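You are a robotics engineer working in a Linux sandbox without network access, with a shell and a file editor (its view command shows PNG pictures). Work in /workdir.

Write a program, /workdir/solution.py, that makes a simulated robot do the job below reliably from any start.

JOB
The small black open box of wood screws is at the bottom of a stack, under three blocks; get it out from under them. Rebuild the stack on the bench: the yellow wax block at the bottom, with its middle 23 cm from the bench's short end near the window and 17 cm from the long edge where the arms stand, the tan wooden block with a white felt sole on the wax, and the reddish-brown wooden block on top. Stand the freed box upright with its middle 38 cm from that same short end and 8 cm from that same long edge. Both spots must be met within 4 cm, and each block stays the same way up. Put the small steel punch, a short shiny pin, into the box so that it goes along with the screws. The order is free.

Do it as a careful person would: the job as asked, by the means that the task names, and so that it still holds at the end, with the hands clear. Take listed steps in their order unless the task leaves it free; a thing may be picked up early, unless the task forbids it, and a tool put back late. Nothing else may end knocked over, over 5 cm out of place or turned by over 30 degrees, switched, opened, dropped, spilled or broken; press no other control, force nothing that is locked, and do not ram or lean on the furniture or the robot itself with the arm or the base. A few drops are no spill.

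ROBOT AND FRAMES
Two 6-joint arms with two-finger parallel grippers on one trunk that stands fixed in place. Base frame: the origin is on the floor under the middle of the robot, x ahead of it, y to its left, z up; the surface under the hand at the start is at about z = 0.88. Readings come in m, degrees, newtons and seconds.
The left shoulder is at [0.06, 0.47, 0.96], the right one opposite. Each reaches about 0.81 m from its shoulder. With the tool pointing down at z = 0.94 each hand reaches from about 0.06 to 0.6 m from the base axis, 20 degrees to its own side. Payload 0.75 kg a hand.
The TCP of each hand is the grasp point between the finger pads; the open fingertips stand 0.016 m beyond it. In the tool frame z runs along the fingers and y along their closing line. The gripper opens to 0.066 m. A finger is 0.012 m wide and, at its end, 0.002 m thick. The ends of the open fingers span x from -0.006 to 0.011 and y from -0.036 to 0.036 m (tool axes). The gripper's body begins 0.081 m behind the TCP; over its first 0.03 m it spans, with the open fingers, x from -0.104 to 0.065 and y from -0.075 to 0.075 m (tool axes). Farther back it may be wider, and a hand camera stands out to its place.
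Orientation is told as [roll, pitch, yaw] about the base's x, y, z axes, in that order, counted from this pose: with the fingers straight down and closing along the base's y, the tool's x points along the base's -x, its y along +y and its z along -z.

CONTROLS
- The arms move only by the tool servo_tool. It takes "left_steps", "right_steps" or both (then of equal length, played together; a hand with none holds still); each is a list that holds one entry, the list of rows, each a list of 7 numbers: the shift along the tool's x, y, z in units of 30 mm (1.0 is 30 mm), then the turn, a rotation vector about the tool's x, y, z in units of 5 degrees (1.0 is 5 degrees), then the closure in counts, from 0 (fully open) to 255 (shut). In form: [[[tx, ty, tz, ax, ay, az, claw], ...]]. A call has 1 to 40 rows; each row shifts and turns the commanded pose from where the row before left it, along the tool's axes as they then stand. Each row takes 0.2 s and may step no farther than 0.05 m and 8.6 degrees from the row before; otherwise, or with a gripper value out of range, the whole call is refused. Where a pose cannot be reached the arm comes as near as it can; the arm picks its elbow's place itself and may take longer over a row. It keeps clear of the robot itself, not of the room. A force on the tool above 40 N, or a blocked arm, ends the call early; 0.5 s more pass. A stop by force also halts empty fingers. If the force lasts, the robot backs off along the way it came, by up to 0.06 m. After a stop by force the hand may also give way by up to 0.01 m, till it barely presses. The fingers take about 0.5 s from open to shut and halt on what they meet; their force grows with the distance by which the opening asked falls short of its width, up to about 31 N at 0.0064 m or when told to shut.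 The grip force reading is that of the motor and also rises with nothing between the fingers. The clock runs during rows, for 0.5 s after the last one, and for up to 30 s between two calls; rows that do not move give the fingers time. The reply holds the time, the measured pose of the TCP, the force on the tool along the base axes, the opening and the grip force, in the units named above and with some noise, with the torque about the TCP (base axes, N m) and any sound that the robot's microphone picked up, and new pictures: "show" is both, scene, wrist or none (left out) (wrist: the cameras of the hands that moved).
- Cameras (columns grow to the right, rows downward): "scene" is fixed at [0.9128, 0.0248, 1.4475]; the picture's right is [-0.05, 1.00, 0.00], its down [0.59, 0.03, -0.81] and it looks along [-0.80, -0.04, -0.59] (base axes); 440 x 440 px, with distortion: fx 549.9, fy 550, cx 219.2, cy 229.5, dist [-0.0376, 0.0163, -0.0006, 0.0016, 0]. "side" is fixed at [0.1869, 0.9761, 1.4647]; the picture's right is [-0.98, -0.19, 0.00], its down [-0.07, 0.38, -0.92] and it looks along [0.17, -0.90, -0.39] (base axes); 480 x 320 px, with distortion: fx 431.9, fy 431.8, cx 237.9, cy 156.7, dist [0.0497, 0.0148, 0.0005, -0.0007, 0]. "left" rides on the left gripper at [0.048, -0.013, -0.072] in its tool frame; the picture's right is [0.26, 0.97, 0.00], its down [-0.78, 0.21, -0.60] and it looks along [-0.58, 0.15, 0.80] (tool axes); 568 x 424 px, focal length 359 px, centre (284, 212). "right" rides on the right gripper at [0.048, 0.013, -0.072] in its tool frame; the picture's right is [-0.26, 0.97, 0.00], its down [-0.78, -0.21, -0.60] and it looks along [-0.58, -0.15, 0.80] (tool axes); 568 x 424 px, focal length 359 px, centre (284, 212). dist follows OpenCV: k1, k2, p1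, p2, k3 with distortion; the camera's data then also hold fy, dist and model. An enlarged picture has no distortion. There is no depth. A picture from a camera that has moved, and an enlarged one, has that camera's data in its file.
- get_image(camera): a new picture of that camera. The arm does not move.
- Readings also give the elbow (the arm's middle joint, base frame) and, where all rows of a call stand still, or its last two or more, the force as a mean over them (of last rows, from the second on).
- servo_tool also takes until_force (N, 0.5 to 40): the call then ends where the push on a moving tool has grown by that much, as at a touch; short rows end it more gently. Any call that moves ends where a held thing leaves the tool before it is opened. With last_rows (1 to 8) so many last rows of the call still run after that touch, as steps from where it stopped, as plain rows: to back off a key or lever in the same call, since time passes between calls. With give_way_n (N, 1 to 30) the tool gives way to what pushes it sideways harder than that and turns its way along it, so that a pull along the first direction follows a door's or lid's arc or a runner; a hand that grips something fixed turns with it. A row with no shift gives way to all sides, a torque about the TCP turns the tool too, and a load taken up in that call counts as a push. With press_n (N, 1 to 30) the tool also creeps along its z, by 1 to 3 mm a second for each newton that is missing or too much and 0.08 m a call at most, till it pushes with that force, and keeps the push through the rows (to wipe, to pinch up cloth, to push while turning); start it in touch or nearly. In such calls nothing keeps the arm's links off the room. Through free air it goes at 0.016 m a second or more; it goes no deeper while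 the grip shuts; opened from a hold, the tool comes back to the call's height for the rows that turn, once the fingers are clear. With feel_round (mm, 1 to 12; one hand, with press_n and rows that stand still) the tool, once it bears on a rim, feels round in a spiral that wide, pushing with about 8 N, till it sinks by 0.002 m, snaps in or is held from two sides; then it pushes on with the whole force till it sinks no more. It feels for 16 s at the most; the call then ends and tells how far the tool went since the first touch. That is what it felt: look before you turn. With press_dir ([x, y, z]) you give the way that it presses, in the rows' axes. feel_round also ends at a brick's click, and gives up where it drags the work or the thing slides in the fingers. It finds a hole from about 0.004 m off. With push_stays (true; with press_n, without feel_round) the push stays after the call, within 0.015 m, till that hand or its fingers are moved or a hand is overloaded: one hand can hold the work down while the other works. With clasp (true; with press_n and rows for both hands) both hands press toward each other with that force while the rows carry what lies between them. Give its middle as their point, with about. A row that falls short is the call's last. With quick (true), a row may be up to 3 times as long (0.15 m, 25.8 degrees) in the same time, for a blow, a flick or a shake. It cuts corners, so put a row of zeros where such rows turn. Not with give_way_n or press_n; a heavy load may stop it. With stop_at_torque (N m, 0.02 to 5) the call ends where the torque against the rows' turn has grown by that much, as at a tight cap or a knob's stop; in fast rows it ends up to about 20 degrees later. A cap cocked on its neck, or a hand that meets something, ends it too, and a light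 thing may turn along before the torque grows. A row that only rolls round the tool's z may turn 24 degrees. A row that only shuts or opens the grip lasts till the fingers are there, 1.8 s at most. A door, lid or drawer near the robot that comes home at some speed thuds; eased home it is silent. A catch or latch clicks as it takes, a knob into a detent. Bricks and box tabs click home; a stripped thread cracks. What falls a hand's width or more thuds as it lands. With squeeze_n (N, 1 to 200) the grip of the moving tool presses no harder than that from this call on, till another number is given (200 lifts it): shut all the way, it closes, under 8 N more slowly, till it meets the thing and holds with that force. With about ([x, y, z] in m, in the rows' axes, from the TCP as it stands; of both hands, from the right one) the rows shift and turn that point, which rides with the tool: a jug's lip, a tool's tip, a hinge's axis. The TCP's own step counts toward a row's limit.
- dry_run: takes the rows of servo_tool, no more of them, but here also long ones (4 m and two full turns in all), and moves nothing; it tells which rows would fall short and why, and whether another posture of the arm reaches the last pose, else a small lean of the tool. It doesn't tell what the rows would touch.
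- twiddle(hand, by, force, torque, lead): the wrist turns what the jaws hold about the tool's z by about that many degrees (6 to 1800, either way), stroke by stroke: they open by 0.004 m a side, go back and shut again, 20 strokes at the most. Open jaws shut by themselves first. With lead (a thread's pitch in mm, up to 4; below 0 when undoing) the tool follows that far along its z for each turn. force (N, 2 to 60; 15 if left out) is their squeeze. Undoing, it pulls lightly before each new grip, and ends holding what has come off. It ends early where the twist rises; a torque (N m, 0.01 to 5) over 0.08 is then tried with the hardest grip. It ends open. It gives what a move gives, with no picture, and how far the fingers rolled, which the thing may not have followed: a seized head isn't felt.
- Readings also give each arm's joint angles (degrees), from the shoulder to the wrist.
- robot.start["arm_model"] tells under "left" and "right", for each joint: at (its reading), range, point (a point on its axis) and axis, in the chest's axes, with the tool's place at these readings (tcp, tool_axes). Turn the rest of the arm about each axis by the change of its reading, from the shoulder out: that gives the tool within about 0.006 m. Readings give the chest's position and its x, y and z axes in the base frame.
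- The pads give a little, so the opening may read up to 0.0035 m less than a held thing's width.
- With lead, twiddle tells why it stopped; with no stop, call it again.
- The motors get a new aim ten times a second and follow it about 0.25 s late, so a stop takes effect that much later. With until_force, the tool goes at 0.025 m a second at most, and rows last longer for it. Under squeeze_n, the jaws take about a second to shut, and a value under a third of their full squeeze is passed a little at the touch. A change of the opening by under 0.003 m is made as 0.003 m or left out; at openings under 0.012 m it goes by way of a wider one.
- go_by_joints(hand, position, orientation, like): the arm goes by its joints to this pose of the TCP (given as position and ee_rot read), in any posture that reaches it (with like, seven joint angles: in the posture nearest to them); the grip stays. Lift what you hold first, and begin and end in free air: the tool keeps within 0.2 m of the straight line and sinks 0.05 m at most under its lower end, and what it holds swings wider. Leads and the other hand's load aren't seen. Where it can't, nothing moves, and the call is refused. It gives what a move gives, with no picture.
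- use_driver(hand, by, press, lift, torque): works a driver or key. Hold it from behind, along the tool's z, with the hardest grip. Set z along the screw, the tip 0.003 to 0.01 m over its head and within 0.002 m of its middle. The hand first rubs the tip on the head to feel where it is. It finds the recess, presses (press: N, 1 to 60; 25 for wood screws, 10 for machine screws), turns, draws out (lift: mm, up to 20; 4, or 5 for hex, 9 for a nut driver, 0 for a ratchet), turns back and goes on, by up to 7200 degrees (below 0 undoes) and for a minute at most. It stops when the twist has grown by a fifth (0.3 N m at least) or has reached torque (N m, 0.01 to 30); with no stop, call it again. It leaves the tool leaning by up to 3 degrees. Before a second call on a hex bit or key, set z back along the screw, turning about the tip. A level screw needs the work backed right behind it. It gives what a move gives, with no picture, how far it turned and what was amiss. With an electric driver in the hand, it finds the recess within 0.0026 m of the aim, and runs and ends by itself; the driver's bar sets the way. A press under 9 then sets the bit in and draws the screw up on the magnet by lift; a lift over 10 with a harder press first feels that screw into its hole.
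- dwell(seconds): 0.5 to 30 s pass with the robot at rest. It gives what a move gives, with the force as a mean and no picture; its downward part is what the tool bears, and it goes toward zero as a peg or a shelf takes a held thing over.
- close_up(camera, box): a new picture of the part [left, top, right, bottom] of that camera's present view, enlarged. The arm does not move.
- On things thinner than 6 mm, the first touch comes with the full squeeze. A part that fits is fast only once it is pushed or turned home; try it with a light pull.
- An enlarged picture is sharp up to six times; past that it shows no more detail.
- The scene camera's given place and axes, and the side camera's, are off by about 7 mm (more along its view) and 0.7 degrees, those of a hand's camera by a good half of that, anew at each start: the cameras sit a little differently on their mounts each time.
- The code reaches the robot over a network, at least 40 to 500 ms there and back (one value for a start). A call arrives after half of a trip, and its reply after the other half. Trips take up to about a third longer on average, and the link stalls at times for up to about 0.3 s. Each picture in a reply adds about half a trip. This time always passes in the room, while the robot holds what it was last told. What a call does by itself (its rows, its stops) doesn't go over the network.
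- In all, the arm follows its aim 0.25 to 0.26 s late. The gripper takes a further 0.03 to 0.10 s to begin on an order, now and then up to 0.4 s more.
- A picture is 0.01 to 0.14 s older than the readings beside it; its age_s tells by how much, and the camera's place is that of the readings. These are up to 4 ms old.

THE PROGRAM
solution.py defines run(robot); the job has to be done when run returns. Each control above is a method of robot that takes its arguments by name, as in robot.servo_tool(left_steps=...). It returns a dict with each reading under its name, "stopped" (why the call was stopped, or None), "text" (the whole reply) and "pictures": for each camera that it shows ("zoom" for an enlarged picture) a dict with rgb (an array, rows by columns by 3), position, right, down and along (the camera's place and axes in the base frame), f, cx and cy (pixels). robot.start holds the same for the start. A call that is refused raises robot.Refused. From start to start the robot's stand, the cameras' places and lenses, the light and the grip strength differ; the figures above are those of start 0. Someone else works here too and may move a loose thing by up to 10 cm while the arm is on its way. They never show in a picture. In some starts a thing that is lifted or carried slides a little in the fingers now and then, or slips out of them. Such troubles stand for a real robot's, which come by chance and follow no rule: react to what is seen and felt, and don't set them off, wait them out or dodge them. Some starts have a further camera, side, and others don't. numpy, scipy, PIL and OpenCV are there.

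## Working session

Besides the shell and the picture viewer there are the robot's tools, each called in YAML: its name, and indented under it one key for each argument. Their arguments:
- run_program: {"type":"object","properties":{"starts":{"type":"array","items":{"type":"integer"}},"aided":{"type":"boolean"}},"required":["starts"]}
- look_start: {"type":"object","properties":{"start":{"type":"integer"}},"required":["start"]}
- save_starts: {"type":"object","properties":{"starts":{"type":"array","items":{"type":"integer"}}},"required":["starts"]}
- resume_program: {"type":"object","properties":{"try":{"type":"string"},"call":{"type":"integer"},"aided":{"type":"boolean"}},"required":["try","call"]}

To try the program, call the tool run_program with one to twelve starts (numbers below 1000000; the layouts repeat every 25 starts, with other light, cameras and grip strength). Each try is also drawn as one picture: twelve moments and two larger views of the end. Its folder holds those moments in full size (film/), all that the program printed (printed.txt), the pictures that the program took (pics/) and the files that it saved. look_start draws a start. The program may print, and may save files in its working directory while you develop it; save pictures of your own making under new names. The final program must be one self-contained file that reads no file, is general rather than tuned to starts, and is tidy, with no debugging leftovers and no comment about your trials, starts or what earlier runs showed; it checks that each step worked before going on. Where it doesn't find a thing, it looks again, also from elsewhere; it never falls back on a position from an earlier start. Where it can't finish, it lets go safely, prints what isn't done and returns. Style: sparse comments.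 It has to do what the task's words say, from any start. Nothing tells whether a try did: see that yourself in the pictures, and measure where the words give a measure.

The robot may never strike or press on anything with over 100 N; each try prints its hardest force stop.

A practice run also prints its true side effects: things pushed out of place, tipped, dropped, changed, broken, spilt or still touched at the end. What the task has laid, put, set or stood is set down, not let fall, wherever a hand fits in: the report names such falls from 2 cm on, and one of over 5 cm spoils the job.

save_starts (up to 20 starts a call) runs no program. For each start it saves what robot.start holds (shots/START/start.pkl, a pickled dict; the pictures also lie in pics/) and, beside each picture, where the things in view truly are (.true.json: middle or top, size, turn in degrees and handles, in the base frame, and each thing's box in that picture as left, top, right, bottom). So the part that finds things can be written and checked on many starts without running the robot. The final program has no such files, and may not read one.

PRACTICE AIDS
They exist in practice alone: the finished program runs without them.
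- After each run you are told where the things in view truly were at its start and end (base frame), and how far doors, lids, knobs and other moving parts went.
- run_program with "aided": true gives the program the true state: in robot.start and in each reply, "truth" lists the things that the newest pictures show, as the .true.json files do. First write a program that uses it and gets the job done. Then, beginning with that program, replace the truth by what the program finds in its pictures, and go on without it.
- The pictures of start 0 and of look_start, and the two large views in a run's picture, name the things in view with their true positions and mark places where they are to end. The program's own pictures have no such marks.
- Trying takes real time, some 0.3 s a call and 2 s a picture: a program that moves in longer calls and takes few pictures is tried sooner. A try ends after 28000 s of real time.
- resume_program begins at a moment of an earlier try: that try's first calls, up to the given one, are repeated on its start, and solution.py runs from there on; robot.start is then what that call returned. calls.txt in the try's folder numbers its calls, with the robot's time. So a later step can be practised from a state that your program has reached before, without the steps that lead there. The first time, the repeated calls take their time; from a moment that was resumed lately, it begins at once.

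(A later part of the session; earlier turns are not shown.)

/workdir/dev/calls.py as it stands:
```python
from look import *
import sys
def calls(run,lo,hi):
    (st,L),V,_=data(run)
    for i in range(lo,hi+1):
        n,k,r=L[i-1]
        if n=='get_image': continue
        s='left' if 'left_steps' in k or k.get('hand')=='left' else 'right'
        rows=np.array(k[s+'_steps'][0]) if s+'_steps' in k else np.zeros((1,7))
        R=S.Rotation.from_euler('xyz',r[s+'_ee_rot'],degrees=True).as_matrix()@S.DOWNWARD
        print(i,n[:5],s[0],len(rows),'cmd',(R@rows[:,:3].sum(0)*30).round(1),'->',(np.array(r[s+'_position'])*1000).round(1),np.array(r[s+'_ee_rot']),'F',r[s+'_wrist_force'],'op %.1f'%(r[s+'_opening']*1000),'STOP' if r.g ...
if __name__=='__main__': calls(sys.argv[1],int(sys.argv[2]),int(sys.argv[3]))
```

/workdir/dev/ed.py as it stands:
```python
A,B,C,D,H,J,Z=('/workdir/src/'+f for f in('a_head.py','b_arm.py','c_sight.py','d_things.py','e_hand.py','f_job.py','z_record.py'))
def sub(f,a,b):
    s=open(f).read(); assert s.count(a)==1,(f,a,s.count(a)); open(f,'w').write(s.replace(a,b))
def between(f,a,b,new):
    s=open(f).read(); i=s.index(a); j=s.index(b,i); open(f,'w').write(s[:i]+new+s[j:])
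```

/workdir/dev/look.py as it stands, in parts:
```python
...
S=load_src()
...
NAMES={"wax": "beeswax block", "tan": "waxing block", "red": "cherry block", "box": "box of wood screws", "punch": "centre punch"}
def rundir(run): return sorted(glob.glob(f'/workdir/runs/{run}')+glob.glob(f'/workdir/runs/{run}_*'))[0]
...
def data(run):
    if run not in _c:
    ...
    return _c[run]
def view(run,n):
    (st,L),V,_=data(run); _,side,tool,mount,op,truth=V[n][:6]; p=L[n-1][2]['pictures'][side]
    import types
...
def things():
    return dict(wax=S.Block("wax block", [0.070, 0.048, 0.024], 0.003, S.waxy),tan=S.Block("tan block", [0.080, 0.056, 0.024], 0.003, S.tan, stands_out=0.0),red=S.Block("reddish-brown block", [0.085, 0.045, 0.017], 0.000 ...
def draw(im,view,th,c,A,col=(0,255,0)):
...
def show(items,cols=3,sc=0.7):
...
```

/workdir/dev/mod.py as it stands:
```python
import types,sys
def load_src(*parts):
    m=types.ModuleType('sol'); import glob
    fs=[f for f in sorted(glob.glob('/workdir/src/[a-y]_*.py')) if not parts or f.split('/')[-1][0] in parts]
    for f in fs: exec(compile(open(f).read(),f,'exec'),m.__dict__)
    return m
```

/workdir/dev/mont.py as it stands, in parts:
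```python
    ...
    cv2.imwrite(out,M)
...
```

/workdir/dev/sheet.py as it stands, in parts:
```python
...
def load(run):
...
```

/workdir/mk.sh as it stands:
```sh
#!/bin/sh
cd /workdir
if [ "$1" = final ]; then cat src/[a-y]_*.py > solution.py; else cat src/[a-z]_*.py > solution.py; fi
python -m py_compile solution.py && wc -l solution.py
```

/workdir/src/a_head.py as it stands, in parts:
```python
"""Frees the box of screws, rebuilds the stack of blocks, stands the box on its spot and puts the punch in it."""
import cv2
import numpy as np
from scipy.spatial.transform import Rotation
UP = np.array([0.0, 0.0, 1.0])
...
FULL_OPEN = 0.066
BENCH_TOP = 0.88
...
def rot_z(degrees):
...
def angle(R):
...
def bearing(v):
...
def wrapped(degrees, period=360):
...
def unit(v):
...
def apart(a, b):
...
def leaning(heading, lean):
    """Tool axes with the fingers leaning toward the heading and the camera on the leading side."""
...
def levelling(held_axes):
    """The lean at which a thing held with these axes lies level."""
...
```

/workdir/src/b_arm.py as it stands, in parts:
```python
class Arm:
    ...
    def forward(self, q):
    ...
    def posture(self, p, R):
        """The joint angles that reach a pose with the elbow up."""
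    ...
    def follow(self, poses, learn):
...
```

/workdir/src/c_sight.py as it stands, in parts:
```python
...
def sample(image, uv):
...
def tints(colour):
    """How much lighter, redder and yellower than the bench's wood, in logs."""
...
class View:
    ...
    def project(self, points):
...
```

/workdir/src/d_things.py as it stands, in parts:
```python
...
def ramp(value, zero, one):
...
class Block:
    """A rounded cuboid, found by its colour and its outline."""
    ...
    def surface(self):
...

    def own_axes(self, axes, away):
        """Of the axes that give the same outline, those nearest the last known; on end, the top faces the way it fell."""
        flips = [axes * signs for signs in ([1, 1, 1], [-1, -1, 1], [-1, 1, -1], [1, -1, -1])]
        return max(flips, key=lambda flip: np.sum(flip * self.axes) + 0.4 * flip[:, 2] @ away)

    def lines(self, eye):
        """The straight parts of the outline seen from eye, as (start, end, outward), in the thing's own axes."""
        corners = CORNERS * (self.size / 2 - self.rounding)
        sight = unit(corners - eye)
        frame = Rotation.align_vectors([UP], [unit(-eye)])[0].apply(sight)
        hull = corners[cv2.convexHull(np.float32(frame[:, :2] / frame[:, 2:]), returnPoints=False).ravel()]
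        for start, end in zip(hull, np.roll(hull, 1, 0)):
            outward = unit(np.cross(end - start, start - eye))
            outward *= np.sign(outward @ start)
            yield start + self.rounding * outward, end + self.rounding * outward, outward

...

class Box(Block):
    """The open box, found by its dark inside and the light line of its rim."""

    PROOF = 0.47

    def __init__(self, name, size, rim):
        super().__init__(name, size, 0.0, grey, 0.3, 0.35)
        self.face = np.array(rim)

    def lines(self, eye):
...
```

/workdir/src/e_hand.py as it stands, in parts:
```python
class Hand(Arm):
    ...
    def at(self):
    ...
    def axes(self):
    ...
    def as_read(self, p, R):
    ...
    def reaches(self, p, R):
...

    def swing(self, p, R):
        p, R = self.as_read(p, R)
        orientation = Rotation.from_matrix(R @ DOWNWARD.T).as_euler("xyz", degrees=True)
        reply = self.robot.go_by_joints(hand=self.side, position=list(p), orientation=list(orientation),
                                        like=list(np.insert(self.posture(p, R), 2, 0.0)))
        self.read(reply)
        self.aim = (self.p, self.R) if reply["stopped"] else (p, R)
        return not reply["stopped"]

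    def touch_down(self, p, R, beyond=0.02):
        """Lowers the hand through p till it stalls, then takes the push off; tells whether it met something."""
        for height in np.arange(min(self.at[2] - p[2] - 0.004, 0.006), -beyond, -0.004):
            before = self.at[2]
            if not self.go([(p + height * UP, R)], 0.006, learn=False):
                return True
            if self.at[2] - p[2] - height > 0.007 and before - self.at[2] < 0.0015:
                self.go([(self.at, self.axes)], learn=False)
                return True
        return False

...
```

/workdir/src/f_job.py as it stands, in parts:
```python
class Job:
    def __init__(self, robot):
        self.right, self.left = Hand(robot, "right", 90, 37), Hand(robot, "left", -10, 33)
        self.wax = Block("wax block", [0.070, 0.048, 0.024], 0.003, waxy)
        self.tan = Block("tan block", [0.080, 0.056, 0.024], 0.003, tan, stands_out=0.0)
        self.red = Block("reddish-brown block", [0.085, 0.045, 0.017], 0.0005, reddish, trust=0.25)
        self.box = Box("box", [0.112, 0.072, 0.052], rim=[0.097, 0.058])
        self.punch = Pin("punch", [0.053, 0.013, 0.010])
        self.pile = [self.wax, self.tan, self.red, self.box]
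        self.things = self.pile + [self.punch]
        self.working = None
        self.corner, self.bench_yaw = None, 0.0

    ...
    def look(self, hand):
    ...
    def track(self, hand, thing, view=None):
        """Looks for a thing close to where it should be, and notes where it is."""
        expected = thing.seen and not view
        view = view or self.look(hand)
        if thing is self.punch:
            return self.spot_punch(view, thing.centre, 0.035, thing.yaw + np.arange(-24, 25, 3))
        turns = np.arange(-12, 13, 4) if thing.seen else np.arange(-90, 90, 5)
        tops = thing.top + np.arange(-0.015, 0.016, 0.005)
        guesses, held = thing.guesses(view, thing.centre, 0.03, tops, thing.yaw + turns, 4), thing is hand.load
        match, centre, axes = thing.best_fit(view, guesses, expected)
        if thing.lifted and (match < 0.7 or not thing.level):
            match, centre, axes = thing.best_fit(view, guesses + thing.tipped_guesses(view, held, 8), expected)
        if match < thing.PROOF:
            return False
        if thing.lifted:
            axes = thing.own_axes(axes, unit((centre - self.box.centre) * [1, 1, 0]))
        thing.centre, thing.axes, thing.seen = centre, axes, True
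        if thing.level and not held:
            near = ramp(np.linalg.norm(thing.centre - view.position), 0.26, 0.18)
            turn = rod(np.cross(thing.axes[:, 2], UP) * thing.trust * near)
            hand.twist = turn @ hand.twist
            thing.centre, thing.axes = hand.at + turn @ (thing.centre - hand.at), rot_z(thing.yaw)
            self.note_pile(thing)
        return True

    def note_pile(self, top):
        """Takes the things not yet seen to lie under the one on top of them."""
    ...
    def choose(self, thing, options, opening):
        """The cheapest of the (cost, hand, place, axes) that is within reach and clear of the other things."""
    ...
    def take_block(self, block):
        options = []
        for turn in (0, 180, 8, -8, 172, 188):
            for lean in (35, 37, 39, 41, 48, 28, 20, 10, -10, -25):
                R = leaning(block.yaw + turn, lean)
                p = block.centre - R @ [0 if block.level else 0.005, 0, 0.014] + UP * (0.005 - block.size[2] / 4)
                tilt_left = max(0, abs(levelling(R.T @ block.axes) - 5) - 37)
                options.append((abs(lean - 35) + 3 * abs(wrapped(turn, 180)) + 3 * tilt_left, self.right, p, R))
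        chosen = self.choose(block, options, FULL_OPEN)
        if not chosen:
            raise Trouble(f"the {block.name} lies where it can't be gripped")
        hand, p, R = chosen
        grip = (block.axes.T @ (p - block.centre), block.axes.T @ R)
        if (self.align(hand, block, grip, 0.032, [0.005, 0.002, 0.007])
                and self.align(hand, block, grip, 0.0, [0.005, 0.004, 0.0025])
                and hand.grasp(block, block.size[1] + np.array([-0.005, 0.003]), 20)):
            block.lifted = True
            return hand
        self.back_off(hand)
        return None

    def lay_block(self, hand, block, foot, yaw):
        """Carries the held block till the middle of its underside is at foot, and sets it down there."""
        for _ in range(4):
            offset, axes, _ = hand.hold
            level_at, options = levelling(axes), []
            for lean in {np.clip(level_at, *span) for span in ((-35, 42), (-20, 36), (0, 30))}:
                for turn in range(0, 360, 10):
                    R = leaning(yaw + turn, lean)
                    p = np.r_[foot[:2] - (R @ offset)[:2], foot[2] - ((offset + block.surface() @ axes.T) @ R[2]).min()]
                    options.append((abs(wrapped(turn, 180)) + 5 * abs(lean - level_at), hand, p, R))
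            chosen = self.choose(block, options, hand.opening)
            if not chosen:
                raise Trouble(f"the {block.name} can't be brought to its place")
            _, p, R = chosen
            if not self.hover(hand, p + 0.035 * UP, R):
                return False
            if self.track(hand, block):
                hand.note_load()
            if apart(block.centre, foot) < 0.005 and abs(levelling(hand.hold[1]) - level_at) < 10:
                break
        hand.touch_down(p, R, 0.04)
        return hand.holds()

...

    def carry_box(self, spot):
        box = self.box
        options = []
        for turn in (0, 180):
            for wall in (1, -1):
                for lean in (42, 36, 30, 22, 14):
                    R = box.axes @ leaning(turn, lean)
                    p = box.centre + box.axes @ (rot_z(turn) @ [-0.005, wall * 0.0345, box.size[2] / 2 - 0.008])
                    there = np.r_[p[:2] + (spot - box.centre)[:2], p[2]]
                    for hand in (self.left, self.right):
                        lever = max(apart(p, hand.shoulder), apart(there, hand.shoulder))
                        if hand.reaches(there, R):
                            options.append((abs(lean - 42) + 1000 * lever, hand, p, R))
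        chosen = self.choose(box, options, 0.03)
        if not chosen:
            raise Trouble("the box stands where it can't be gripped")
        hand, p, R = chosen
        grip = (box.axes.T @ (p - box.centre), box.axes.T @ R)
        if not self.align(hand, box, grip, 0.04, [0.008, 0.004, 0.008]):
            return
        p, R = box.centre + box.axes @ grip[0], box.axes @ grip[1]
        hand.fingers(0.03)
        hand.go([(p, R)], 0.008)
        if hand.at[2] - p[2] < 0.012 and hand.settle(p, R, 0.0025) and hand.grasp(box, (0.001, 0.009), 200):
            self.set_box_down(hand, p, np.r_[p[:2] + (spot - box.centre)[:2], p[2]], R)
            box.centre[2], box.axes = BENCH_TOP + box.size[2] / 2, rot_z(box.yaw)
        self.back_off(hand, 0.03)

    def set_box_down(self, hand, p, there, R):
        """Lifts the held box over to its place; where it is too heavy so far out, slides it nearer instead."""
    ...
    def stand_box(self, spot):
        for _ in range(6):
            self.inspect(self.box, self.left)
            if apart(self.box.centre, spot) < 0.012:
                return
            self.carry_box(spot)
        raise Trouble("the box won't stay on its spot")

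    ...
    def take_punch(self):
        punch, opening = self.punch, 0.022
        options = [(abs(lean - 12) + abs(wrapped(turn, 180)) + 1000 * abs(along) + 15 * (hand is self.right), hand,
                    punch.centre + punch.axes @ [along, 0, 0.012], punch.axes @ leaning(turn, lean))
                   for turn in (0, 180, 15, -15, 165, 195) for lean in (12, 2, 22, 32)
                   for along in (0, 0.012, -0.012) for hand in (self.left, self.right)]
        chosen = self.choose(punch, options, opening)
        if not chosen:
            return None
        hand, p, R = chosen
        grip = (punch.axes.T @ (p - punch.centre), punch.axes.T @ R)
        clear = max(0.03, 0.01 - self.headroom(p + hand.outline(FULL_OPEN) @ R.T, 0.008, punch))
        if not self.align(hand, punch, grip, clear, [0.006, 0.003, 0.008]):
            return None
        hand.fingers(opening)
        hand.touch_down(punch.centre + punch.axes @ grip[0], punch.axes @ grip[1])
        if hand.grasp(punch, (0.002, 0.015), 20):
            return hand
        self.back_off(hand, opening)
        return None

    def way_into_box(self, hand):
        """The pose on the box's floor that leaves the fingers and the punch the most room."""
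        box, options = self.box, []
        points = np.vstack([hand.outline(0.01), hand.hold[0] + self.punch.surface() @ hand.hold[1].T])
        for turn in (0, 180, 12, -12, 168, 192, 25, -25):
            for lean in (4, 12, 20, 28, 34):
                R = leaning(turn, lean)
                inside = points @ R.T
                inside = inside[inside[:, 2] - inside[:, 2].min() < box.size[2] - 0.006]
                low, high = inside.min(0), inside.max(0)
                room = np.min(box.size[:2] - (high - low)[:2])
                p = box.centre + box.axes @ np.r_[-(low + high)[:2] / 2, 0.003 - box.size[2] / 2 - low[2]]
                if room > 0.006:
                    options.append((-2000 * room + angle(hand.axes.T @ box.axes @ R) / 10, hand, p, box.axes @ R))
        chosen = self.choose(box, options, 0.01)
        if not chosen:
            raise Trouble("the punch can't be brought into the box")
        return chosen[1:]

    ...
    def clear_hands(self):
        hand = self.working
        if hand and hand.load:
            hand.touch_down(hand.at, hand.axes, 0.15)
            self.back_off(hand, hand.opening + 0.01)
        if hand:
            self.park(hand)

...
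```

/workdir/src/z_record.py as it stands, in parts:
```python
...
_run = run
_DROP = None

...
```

View /workdir/dev/o.png

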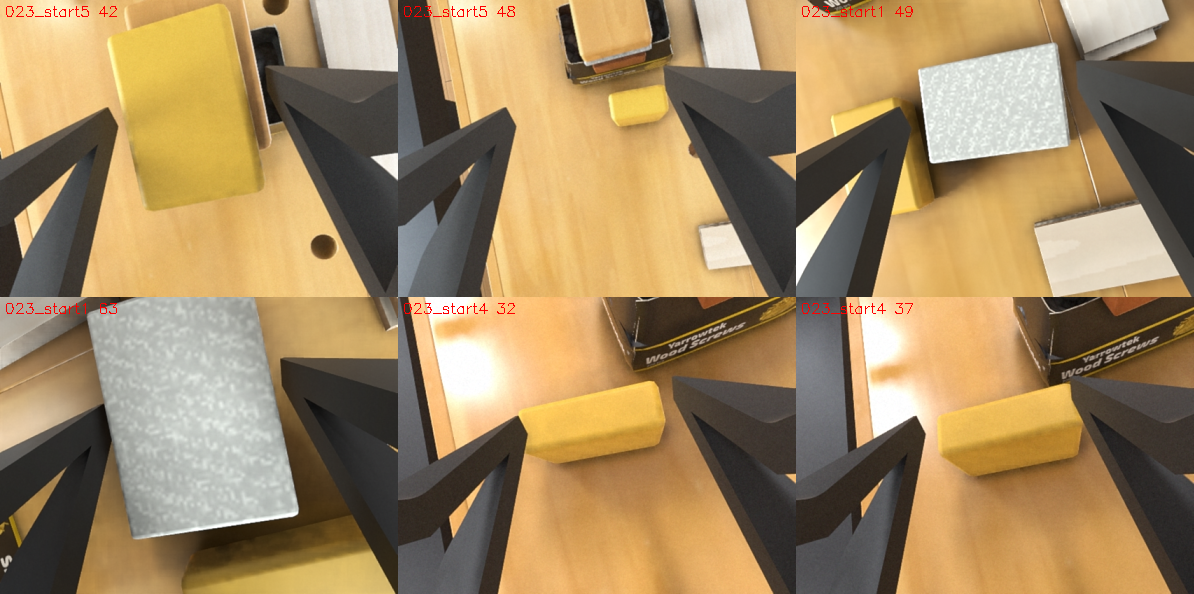

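```bash
cd /workdir/dev && cat > e5.py <<'E'
from ed import *
between(D,'    def own_axes','    def lines(self, eye):\n        """The straight','''    def own_axes(self, view, centre, axes, away):
        """Of the axes that give the same outline, those nearest the last known; on end, the top faces the way it fell."""
        flips = [axes * signs for signs in ([1, 1, 1], [-1, -1, 1], [-1, 1, -1], [1, -1, -1])]
        return max(flips, key=lambda flip: np.sum(flip * self.axes) + 0.4 * flip[:, 2] @ away
                   + 4 * self.marks_agree(view, centre, flip))

    def marks_agree(self, view, centre, axes):
        return 0.0

''')
sub(D,'''class Box(Block):''','''class SoledBlock(Block):
    """A block whose white sole tells which way up it is."""

    def marks_agree(self, view, centre, axes):
        light, _, yellow = tints(sample(view.colour, view.project(centre + 0.85 * self.surface() @ axes.T)))
        sole, top = (ramp(yellow, -0.15, -0.3) * ramp(light, -0.9, -0.6)).reshape(-1, 2).mean(0)
        return sole - top + (sole + top - 1) * axes[:, 2] @ unit(centre - view.position)


class Box(Block):''')
sub(J,'self.tan = Block(','self.tan = SoledBlock(')
sub(J,'thing.own_axes(axes, unit','thing.own_axes(view, centre, axes, unit')
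sub(J,'''            self.note_pile(thing)
        return True''','''        if not (thing.lifted or held):
            self.note_pile(thing)
        return True''')
between(H,'    def swing(self','    def touch_down','''    def swing(self, p, R):
        """Goes to a pose with all joints turning evenly, which may take the hand the long way round."""
        goal = self.posture(*self.as_read(p, R))
        way = np.linspace(self.q, goal, int(abs(goal - self.q).max() / 4) + 2)[1:]
        return self.follow([self.forward(q)[:2] for q in way], True)

''')
sub(J,'hand.touch_down(hand.at, hand.axes, 0.15)','hand.touch_down(hand.at, hand.axes, hand.at[2] - BENCH_TOP)')
sub(J,'''    def carry_box(self, spot):
        box = self.box
        options = []
''','''    def carry_box(self, shift):
        box, options = self.box, []
''')
sub(J,'''                    there = np.r_[p[:2] + (spot - box.centre)[:2], p[2]]
                    for hand in (self.left, self.right):
                        lever = max(apart(p, hand.shoulder), apart(there, hand.shoulder))
                        if hand.reaches(there, R):
''','''                    for hand in (self.left, self.right):
                        lever = max(apart(p, hand.shoulder), apart(p + shift, hand.shoulder))
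                        if hand.reaches(p + shift, R):
''')
sub(J,'self.set_box_down(hand, p, np.r_[p[:2] + (spot - box.centre)[:2], p[2]], R)','self.set_box_down(hand, p, p + shift, R)')
sub(J,'self.carry_box(spot)','self.carry_box((spot - self.box.centre) * [1, 1, 0])')
sub('/workdir/dev/look.py','tan=S.Block(','tan=S.SoledBlock(')
E
python e5.py; cat > t_felt.py <<'E'
from look import *
import sys
from multiprocessing import Pool
def one(run):
    cv2.setNumThreads(1)
    (st,L),V,_=data(run); out=[]; th=things()['tan']
    for n,name,c,A,seen,exp,res in pickle.load(open(rundir(run)+'/fits.pkl','rb')):
        if name!='tan block' or res is None: continue
        v,im,t=view(run,n); c,A=res
        out.append((run,n,t[NAMES['tan']]['tilt'],th.marks_agree(v,c,A),A[:,2].round(1)))
    return out
if __name__=='__main__':
    runs=sorted({d.split('/')[-2] for d in glob.glob('/workdir/runs/*/fits.pkl')})
    R=sum(Pool(2).map(one,runs),[])
    a=np.array([r[3]*np.sign(r[4][2]) for r in R if r[2]<10]); print(len(a),np.percentile(a,[0,1,10,50,100],axis=0))
    for r in R:
        if r[2]>60: print(r[:3],np.round(r[3],2),r[4])
E
python t_felt.py; sed -n '/dropped/,/restack $/p' ../runs/023_start0/trace.txt | cut -c1-150 | head -8; grep -c swing ../runs/021*/trace.txt | tr '\n' ' '
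```

```text
354 [0.179 0.962 0.978 0.987 1.   ]
('019_start0', 62, 90) 0.28 [0. 0. 1.]
('019_start0', 82, 90) 0.89 [-0. -0.  1.]
('019_start0', 86, 90) 0.86 [-0.  0.  1.]
('023_start0', 55, 90) -1.0 [-0.1  1.   0.2]
('023_start0', 61, 90) 0.07 [ 0.1 -1.  -0.2]
('023_start0', 61, 90) 0.07 [ 0.1 -1.  -0.2]
('023_start0', 63, 90) 0.16 [ 0.1 -1.  -0.2]
('023_start0', 63, 90) 0.16 [ 0.1 -1.  -0.2]
('023_start1', 47, 180) -0.86 [0. 0. 1.]
('023_start1', 49, 180) -0.97 [-0.  0.  1.]
('023_start1', 58, 180) -0.98 [0.1 0.1 1. ]
('023_start1', 61, 180) -0.98 [0. 0. 1.]
('023_start1', 63, 180) -0.97 [0. 0. 1.]
('023_start1', 71, 180) -0.99 [-0. -0.  1.]
('023_start1', 79, 180) -1.0 [0. 0. 1.]
('023_start1', 82, 180) -0.99 [0. 0. 1.]
('023_start1', 84, 180) -0.98 [0. 0. 1.]
51   dropped at (459 -64 981) open 0.0
55   track tan block r ok (479 -59 913) yaw -84 q 0.38 (0.72, 1.0) tw [ 1.8 -0.5  0. ] tilt 101 err (-1 7 -7) -0 tilt 90
55 t=102 > restack 
../runs/021_start35/trace.txt:1 ../runs/021_start36/trace.txt:3 ../runs/021_start37/trace.txt:1 ../runs/021_start38/trace.txt:1 ../runs/021_start39/trace.txt:1 ../runs/021_start40/trace.txt:3 ../runs/021_start41/trace.txt:1 ../runs/021_start42/trace.txt:3 ../runs/021_start43/trace.txt:1 ../runs/021_start44/trace.txt:3 ../runs/021_start45/trace.txt:3 ../runs/021_start46/trace.txt:5 
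```

```bash
cd /workdir; ./mk.sh; sed -i 's/^_DROP = None/_DROP = (["wax","tan","tan"], (0.3, 0.6), 1)/' solution.py; grep -n "^_DROP" solution.py
```

```text
1410 solution.py
1351:_DROP = (["wax","tan","tan"], (0.3, 0.6), 1)
```

run_program:
  starts: [0,1,2,3,5,7]
  aided: true

```text
start 0: the program ran to its end; ended at 379 s after 189 calls; force stops 0; side effects: none; picture: runs/024_start0/film.png
truly, at the start (base frame, m): beeswax block middle [0.48, 0.03, 0.985], turned -90.0 degrees; assembly end top [0.625, 0.295, 0.88], turned -90.0 degrees; waxing block middle [0.48, 0.03, 0.961], turned -90.0 degrees; cherry block middle [0.48, 0.03, 0.94], turned -90.0 degrees; box of wood screws middle [0.48, 0.03, 0.906], turned 0.0 degrees; centre punch middle [0.404, 0.15, 0.885], turned -90.0 degrees; near stile middle [0.59, 0.008, 0.885], turned 180.0 degrees
truly, at the end (base frame, m): beeswax block middle [0.448, -0.123, 0.892], turned -91.0 degrees; assembly end top [0.625, 0.295, 0.88], turned -90.0 degrees; waxing block middle [0.449, -0.115, 0.916], turned 89.0 degrees; cherry block middle [0.451, -0.116, 0.936], turned -92.0 degrees; box of wood screws middle [0.356, 0.022, 0.906], turned 0.0 degrees; centre punch middle [0.351, 0.024, 0.888], turned -93.0 degrees; back panel insert middle [0.655, 0.415, 0.9], turned -1.0 degrees
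inject tan 0.37
calls 188 t=378 fails at 52,54,54,54; 48   dropped at (463 -48 982) open 0.0; 52 t=97 > search tan block
wax (3 -8) tan (1 8 24) red (2 -1 20) box (1 -13) punch (-5 2 -18)

start 1: the program ran to its end; ended at 93 s after 47 calls; force stops 0; side effects: wax pad tipped; wax pad was dropped, not set down; picture: runs/024_start1/film.png
truly, at the start (base frame, m): beeswax block middle [0.43, 0.03, 0.985], turned -90.0 degrees; assembly end top [0.575, 0.295, 0.88], turned -90.0 degrees; waxing block middle [0.43, 0.03, 0.961], turned -90.0 degrees; cherry block middle [0.43, 0.03, 0.94], turned -90.0 degrees; box of wood screws middle [0.43, 0.03, 0.906], turned 0.0 degrees; centre punch middle [0.354, 0.15, 0.885], turned -90.0 degrees; near stile middle [0.54, 0.008, 0.885], turned 180.0 degrees
truly, at the end (base frame, m): beeswax block middle [0.396, -0.115, 0.892], turned -93.0 degrees; assembly end top [0.575, 0.295, 0.88], turned -90.0 degrees; waxing block middle [0.434, -0.083, 0.908], turned 88.0 degrees; cherry block middle [0.43, 0.03, 0.94], turned -90.0 degrees; box of wood screws middle [0.43, 0.03, 0.906], turned 0.0 degrees; centre punch middle [0.354, 0.15, 0.885], turned -90.0 degrees; back panel insert middle [0.605, 0.415, 0.9], turned -1.0 degrees; drying sticker middle [0.535, 0.515, 0.889], turned -90.0 degrees; back panel insert middle [0.621, 0.403, 0.903], turned 2.0 degrees; near stile middle [0.54, 0.008, 0.885], turned 180.0 degrees
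inject tan 0.44
Not done: rebuild the stack, free the box and put the punch into it (the tan block lies where it can't be gripped).
calls 46 t=92 fails at ; 41   dropped at (411 -66 991) open 0.0
wax (1 0) tan (38 32 16) red (-4 113 32) box (125 -5) punch (-76 120 -21)

start 2: the program ran to its end; ended at 250 s after 109 calls; force stops 0; side effects: cherry block tipped; picture: runs/024_start2/film.png
truly, at the start (base frame, m): beeswax block middle [0.43, -0.02, 0.985], turned -90.0 degrees; assembly end top [0.575, 0.245, 0.88], turned -90.0 degrees; waxing block middle [0.43, -0.02, 0.961], turned -90.0 degrees; cherry block middle [0.43, -0.02, 0.94], turned -90.0 degrees; box of wood screws middle [0.43, -0.02, 0.906], turned 0.0 degrees; centre punch middle [0.354, 0.1, 0.885], turned -90.0 degrees; near stile middle [0.54, -0.042, 0.885], turned 180.0 degrees
truly, at the end (base frame, m): beeswax block middle [0.397, -0.174, 0.892], turned -95.0 degrees; assembly end top [0.575, 0.245, 0.88], turned -90.0 degrees; waxing block middle [0.397, -0.171, 0.916], turned -95.0 degrees; cherry block middle [0.445, -0.016, 0.918], turned -90.0 degrees; box of wood screws middle [0.43, -0.02, 0.906], turned 0.0 degrees; centre punch middle [0.354, 0.1, 0.885], turned -90.0 degrees; drying sticker middle [0.535, 0.465, 0.889], turned -90.0 degrees; back panel insert middle [0.605, 0.365, 0.9], turned -1.0 degrees; back panel insert middle [0.621, 0.353, 0.903], turned 2.0 degrees; near stile middle [0.54, -0.042, 0.885], turned 180.0 degrees
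inject tan 0.56
Not done: rebuild the stack, free the box and put the punch into it (the reddish-brown block can't be found).
calls 108 t=250 fails at 68,70,70,70,72,72,72,78,78,78,81,81,81,84,84,84,86,86,86,89,89,89,91,91,91,93,93,93,96,96,96,98,98,98,100,100,100,103,103,103,105,105,105,107,107,107; 42   dropped at (405 -133 975) open 0.0; 68 t=114 > search reddish-brown block
wax (2 -9) tan (0 3 24) red (48 155 2) box (125 -5) punch (-76 120 -21)

start 3: the program ran to its end; ended at 490 s after 282 calls; force stops 0; side effects: none; picture: runs/024_start3/film.png
truly, at the start (base frame, m): beeswax block middle [0.48, 0.03, 0.985], turned -90.0 degrees; assembly end top [0.625, 0.295, 0.88], turned -90.0 degrees; waxing block middle [0.48, 0.03, 0.961], turned -90.0 degrees; cherry block middle [0.48, 0.03, 0.94], turned -90.0 degrees; box of wood screws middle [0.48, 0.03, 0.906], turned 0.0 degrees; centre punch middle [0.404, 0.15, 0.885], turned -90.0 degrees; near stile middle [0.59, 0.008, 0.885], turned 180.0 degrees
truly, at the end (base frame, m): beeswax block middle [0.45, -0.128, 0.892], turned -91.0 degrees; assembly end top [0.625, 0.295, 0.88], turned -90.0 degrees; waxing block middle [0.453, -0.131, 0.916], turned 90.0 degrees; cherry block middle [0.453, -0.128, 0.936], turned -91.0 degrees; box of wood screws middle [0.356, 0.013, 0.906], turned 0.0 degrees; centre punch middle [0.349, 0.009, 0.888], turned -92.0 degrees; drying sticker middle [0.585, 0.515, 0.889], turned -90.0 degrees; back panel insert middle [0.655, 0.415, 0.9], turned -1.0 degrees
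inject tan 0.52
calls 281 t=490 fails at 58,60,60,60,68,101,141; 54   dropped at (456 -75 980) open 0.0; 58 t=87 > search tan block; 101 t=175 > search tan block
wax (5 -13) tan (3 -3 24) red (0 3 20) box (1 -22) punch (-7 -4 -18)

start 5: the program ran to its end; ended at 124 s after 61 calls; force stops 0; side effects: wax pad tipped; wax pad was dropped, not set down; picture: runs/024_start5/film.png
truly, at the start (base frame, m): beeswax block middle [0.48, -0.02, 0.985], turned -90.0 degrees; assembly end top [0.625, 0.245, 0.88], turned -90.0 degrees; waxing block middle [0.48, -0.02, 0.961], turned -90.0 degrees; cherry block middle [0.48, -0.02, 0.94], turned -90.0 degrees; box of wood screws middle [0.48, -0.02, 0.906], turned 0.0 degrees; centre punch middle [0.404, 0.1, 0.885], turned -90.0 degrees; near stile middle [0.59, -0.042, 0.885], turned 180.0 degrees
truly, at the end (base frame, m): beeswax block middle [0.449, -0.174, 0.892], turned -90.0 degrees; assembly end top [0.625, 0.245, 0.88], turned -90.0 degrees; waxing block middle [0.395, -0.147, 0.904], turned 71.0 degrees; cherry block middle [0.48, -0.02, 0.94], turned -90.0 degrees; box of wood screws middle [0.48, -0.02, 0.906], turned 0.0 degrees; centre punch middle [0.404, 0.1, 0.885], turned -90.0 degrees; drying sticker middle [0.585, 0.465, 0.889], turned -90.0 degrees; back panel insert middle [0.655, 0.365, 0.9], turned -1.0 degrees; back panel insert middle [0.671, 0.353, 0.903], turned 2.0 degrees
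inject tan 0.42
Not done: rebuild the stack, free the box and put the punch into it (the tan block lies where it can't be gripped).
calls 60 t=124 fails at 3,3,3,3,3,3,3,3,3,55; 51   dropped at (462 -109 988) open 0.0; 55 t=107 > search tan block
wax (4 -9) tan (-54 27 12) red (85 127 36) box (125 -5) punch (-76 120 -21)

start 7: the program ran to its end; ended at 94 s after 55 calls; force stops 0; side effects: wax pad tipped; picture: runs/024_start7/film.png
truly, at the start (base frame, m): beeswax block middle [0.43, 0.03, 0.985], turned -90.0 degrees; assembly end top [0.575, 0.295, 0.88], turned -90.0 degrees; waxing block middle [0.43, 0.03, 0.961], turned -90.0 degrees; cherry block middle [0.43, 0.03, 0.94], turned -90.0 degrees; box of wood screws middle [0.43, 0.03, 0.906], turned 0.0 degrees; centre punch middle [0.354, 0.15, 0.885], turned -90.0 degrees; near stile middle [0.54, 0.008, 0.885], turned 180.0 degrees
truly, at the end (base frame, m): beeswax block middle [0.392, -0.117, 0.892], turned -90.0 degrees; assembly end top [0.575, 0.295, 0.88], turned -90.0 degrees; waxing block middle [0.386, -0.041, 0.892], turned -13.0 degrees; cherry block middle [0.429, 0.031, 0.94], turned -91.0 degrees; box of wood screws middle [0.43, 0.03, 0.906], turned 0.0 degrees; centre punch middle [0.354, 0.15, 0.885], turned -90.0 degrees; back panel insert middle [0.605, 0.415, 0.9], turned -1.0 degrees; drying sticker middle [0.535, 0.515, 0.889], turned -90.0 degrees; back panel insert middle [0.621, 0.403, 0.903], turned 2.0 degrees; near stile middle [0.54, 0.008, 0.885], turned 180.0 degrees
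inject tan 0.51
Not done: rebuild the stack, free the box and put the punch into it (the tan block lies where it can't be gripped).
calls 54 t=93 fails at ; 47   dropped at (407 -71 982) open 0.0
wax (-3 -2) tan (-6 76 0) red (43 72 48) box (125 -5) punch (-76 120 -21)
```

```bash
cd /workdir && c() { cut -c1-175 | sed 's/ tw \[[^]]*\]//; s/reddish-brown/red/; s/ block//'; }; sed -n '/dropped/,$p' runs/024_start2/trace.txt | c | head -18; cd dev; python calls.py 024_start2 48 70; python -c "
from look import *
V=list(data('024_start2')[1]); print(V)
show([('024_start2',n) for n in V if 46<=n<=72][-6:],3,0.7)"
```

```text
42   dropped at (405 -133 975) open 0.0
46   track tan r ok (412 -95 904) yaw -87 q 0.56 (0.77, 1.0) tilt 25 err (-5 -0 0) 3 tilt 19
46 t=78 > restack 
48   track wax r ok (395 -172 891) yaw 87 q 0.81 (0.82, 1.0) err (-2 2 -1) 2 tilt 0
52   track tan r ok (414 -95 906) yaw -87 q 0.82 (0.59, 1.0) tilt 27 err (-3 -0 2) 3 tilt 19
52   align tan True h=0.032 at (414 -107 944) lean 35
54   track tan r ok (414 -95 905) yaw -87 q 0.56 (0.58, 0.7) tilt 26 err (-3 -0 1) 3 tilt 19
54   align tan True h=0.000 at (416 -107 913) lean 37
55   grasp tan True 55.6 at (416 -107 912)
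57   track tan r ok (395 -175 947) yaw -94 q 0.56 (0.61, 0.62) tilt 4 err (0 -3 -4) 3 tilt 7
62   touch_down  True (2 1 1) open 55.4
66   track tan r ok (396 -170 915) yaw -93 q 0.72 (0.75, 1.0) err (-1 1 -1) 2 tilt 0
66 t=110 > restack 
68   track red r FAIL (429 -20 939) yaw 0 q 0.37 (0.25, 1.0) err (-16 -4 21) 0 tilt 43
68 t=114 > search red
70   track red r FAIL (446 -7 902) yaw 90 q 0.41 (0.28, 1.0) err (1 9 -16) 0 tilt 43
70   track red r FAIL (444 -10 912) yaw 90 q 0.40 (0.27, 1.0) err (-1 6 -6) 0 tilt 43
70   track red r FAIL (444 -14 922) yaw 90 q 0.41 (0.28, 1.0) err (-1 2 4) 0 tilt 43
49 servo r 8 cmd [ 14.2  85.9 -24.7] -> [ 412.9 -107.3  952.7] [  2.1  33.5 -86.1] F [2.6, -0.9, 5.5] op 66.0 
50 servo r 2 cmd [ 1.5 -1.4 -6.9] -> [ 412.8 -107.5  947. ] [  1.8  33.6 -86.1] F [0.5, 1.5, 5.7] op 66.0 
51 servo r 2 cmd [0.7 2.8 1.8] -> [ 413.8 -106.7  944.1] [  1.4  33.4 -86.6] F [-13.3, -10.0, -1.2] op 66.0 
53 servo r 5 cmd [  2.3  -2.7 -34. ] -> [ 416.3 -107.1  913.3] [  4.6  35.3 -84.6] F [2.4, 1.2, 6.0] op 66.0 
55 servo r 3 cmd [0. 0. 0.] -> [ 415.6 -107.3  912.1] [  4.7  35.3 -84.4] F [-2.2, -2.0, 5.9] op 55.6 
56 servo r 12 cmd [-18.8 -33.8  83.2] -> [ 395.1 -180.6  963.6] [  1.7   9.2 -93. ] F [0.8, -1.3, -7.9] op 55.6 
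58 servo r 7 cmd [ -2.4  -2.7 -50.8] -> [ 395.  -180.6  933.8] [  1.5   9.2 -92.6] F [0.7, 1.2, 6.3] op 55.6 
59 servo r 2 cmd [-0.2  0.3 -4. ] -> [ 396.1 -179.8  931.5] [  1.6   9.4 -93. ] F [0.3, -1.0, 6.9] op 55.5 
60 servo r 3 cmd [-0.7  0.9 -4. ] -> [ 396.6 -179.9  928.6] [  1.9   9.4 -92.8] F [-0.6, -1.5, 11.2] op 55.3 
61 servo r 3 cmd [ 0.  0. -4.] -> [ 396.9 -179.7  928.3] [  1.9   9.5 -92.8] F [3.1, 1.4, 17.4] op 55.4 
62 servo r 2 cmd [1.7 0.5 7.1] -> [ 396.9 -179.6  928.2] [  2.    9.6 -92.8] F [6.3, 4.0, 13.5] op 55.4 
63 servo r 3 cmd [0. 0. 0.] -> [ 396.  -179.   926.9] [  2.    9.6 -92.7] F [-4.6, -1.2, 2.6] op 66.0 
64 servo r 8 cmd [ 3.1  0.5 90.7] -> [ 397.3 -179.9  998.2] [  2.2   9.7 -92.7] F [1.5, 0.5, -8.4] op 66.0 
65 servo r 7 cmd [ -1.   -9.7 -17.9] -> [ 399.  -193.3  991. ] [  2.   35.8 -89.1] F [9.6, 6.2, -2.8] op 66.0 
67 servo r 13 cmd [ 33.8 156.5   7.6] -> [ 430.2  -40.1 1010.6] [  0.5  34.8 -89.9] F [-15.7, -12.1, -4.9] op 66.0 
69 servo r 3 cmd [-0.9 -2.8 47.4] -> [ 428.8  -41.9 1031.7] [  0.1  34.6 -89.9] F [0.5, 1.0, -8.4] op 66.0 
[3, 5, 7, 9, 11, 13, 16, 18, 20, 23, 33, 35, 37, 39, 46, 48, 52, 54, 57, 66, 68, 70, 72, 78, 81, 84, 86, 89, 91, 93, 96, 98, 100, 103, 105, 107]
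```

View /workdir/dev/o.png

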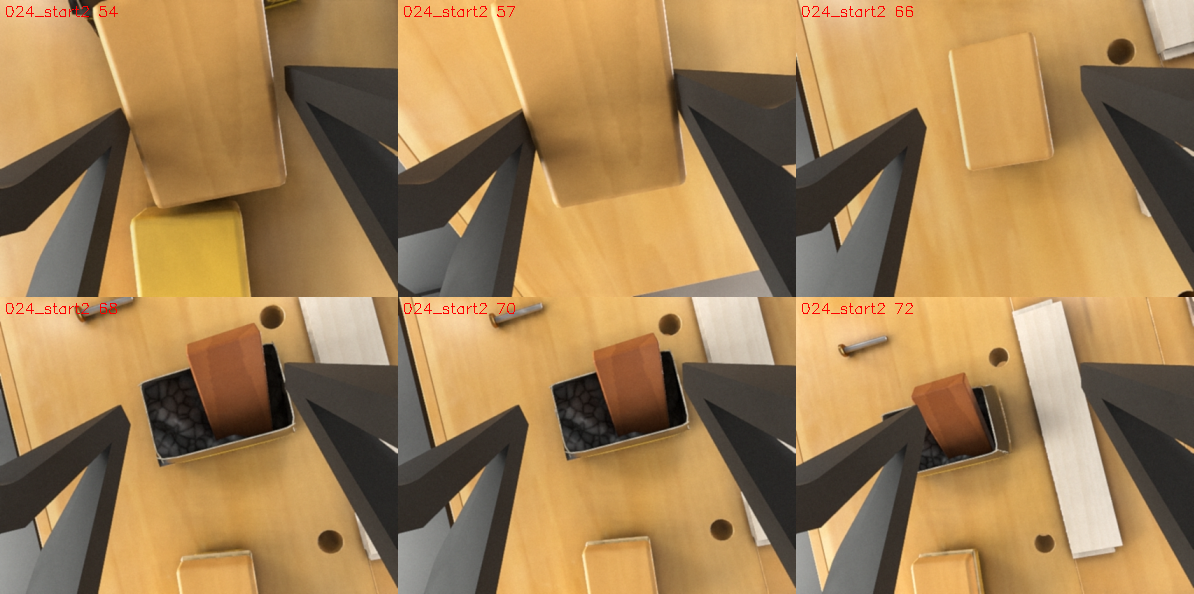

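```bash
cd /workdir/dev && cat > e6.py <<'E'
from ed import *
sub(J,'''        if thing.lifted and (match < 0.7 or not thing.level):
''','''        may_tip = self.wax.lifted and thing is not self.box
        if may_tip and (match < 0.7 or not thing.level):
''')
sub(J,'''        if thing.lifted:
            axes = thing.own_axes''','''        if may_tip:
            axes = thing.own_axes''')
sub(J,'''unit((centre - self.box.centre) * [1, 1, 0]))''','''rot_z(bearing(centre - self.box.centre))[:, 0])''')
between(J,'''        options = []
        for turn in (0, 180, 8, -8, 172, 188):''','        chosen = self.choose(block, options, FULL_OPEN)','''        options = []
        for turn, lean, along in product((0, 180, 8, -8, 172, 188), (35, 37, 39, 41, 48, 28, 20, 10, -10, -25),
                                         (0, 0.022, -0.022)):
            R = leaning(block.yaw + turn, lean)
            tips = block.centre + along * block.axes[:, 0] + UP * (0.005 - block.size[2] / 4)
            tilt_left = max(0, abs(levelling(R.T @ block.axes) - 5) - 37)
            cost = abs(lean - 35) + 3 * abs(wrapped(turn, 180)) + 3 * tilt_left + 4000 * abs(along)
            options.append((cost, self.right, tips - R @ [0 if block.level else 0.005, 0, 0.014], R))
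''')
between(J,'''        for turn in (0, 180):
            for wall in (1, -1):''','        chosen = self.choose(box, options, 0.03)','''        for turn, wall, lean, hand in product((0, 180), (1, -1), (42, 36, 30, 22, 14), (self.left, self.right)):
            R = box.axes @ leaning(turn, lean)
            p = box.centre + box.axes @ rot_z(turn) @ [-0.005, wall * 0.0345, box.size[2] / 2 - 0.008]
            lever = max(apart(p, hand.shoulder), apart(p + shift, hand.shoulder))
            if hand.reaches(p + shift, R):
                options.append((abs(lean - 42) + 1000 * lever, hand, p, R))
''')
between(J,'''            level_at, options = levelling(axes), []''','            chosen = self.choose(block, options, hand.opening)','''            level_at, options = levelling(axes), []
            leans = {np.clip(level_at, *span) for span in ((-35, 42), (-20, 36), (0, 30))}
            for lean, turn in product(leans, range(0, 360, 10)):
                R = leaning(yaw + turn, lean)
                p = np.r_[foot[:2] - (R @ offset)[:2], foot[2] - ((offset + block.surface() @ axes.T) @ R[2]).min()]
                options.append((abs(wrapped(turn, 180)) + 5 * abs(lean - level_at), hand, p, R))
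''')
between(J,'''        options = [(abs(lean - 12)''','        chosen = self.choose(punch, options, opening)','''        options = [(abs(lean - 12) + abs(wrapped(turn, 180)) + 1000 * abs(along) + 15 * (hand is self.right), hand,
                    punch.centre + punch.axes @ [along, 0, 0.012], punch.axes @ leaning(turn, lean))
                   for turn, lean, along, hand in product((0, 180, 15, -15, 165, 195), (12, 2, 22, 32),
                                                          (0, 0.012, -0.012), (self.left, self.right))]
''')
between(J,'''        for turn in (0, 180, 12, -12, 168, 192, 25, -25):''','        chosen = self.choose(box, options, 0.01)','''        for turn, lean in product((0, 180, 12, -12, 168, 192, 25, -25), (4, 12, 20, 28, 34)):
            R = leaning(turn, lean)
            inside = points @ R.T
            inside = inside[inside[:, 2] - inside[:, 2].min() < box.size[2] - 0.006]
            low, high = inside.min(0), inside.max(0)
            room = np.min(box.size[:2] - (high - low)[:2])
            p = box.centre + box.axes @ np.r_[-(low + high)[:2] / 2, 0.003 - box.size[2] / 2 - low[2]]
            if room > 0.006:
                options.append((-2000 * room + angle(hand.axes.T @ box.axes @ R) / 10, hand, p, box.axes @ R))
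''')
sub(A,'import cv2\n','from itertools import product\n\nimport cv2\n')
E
python e6.py; cd ..; ./mk.sh
```

```text
1410 solution.py
```

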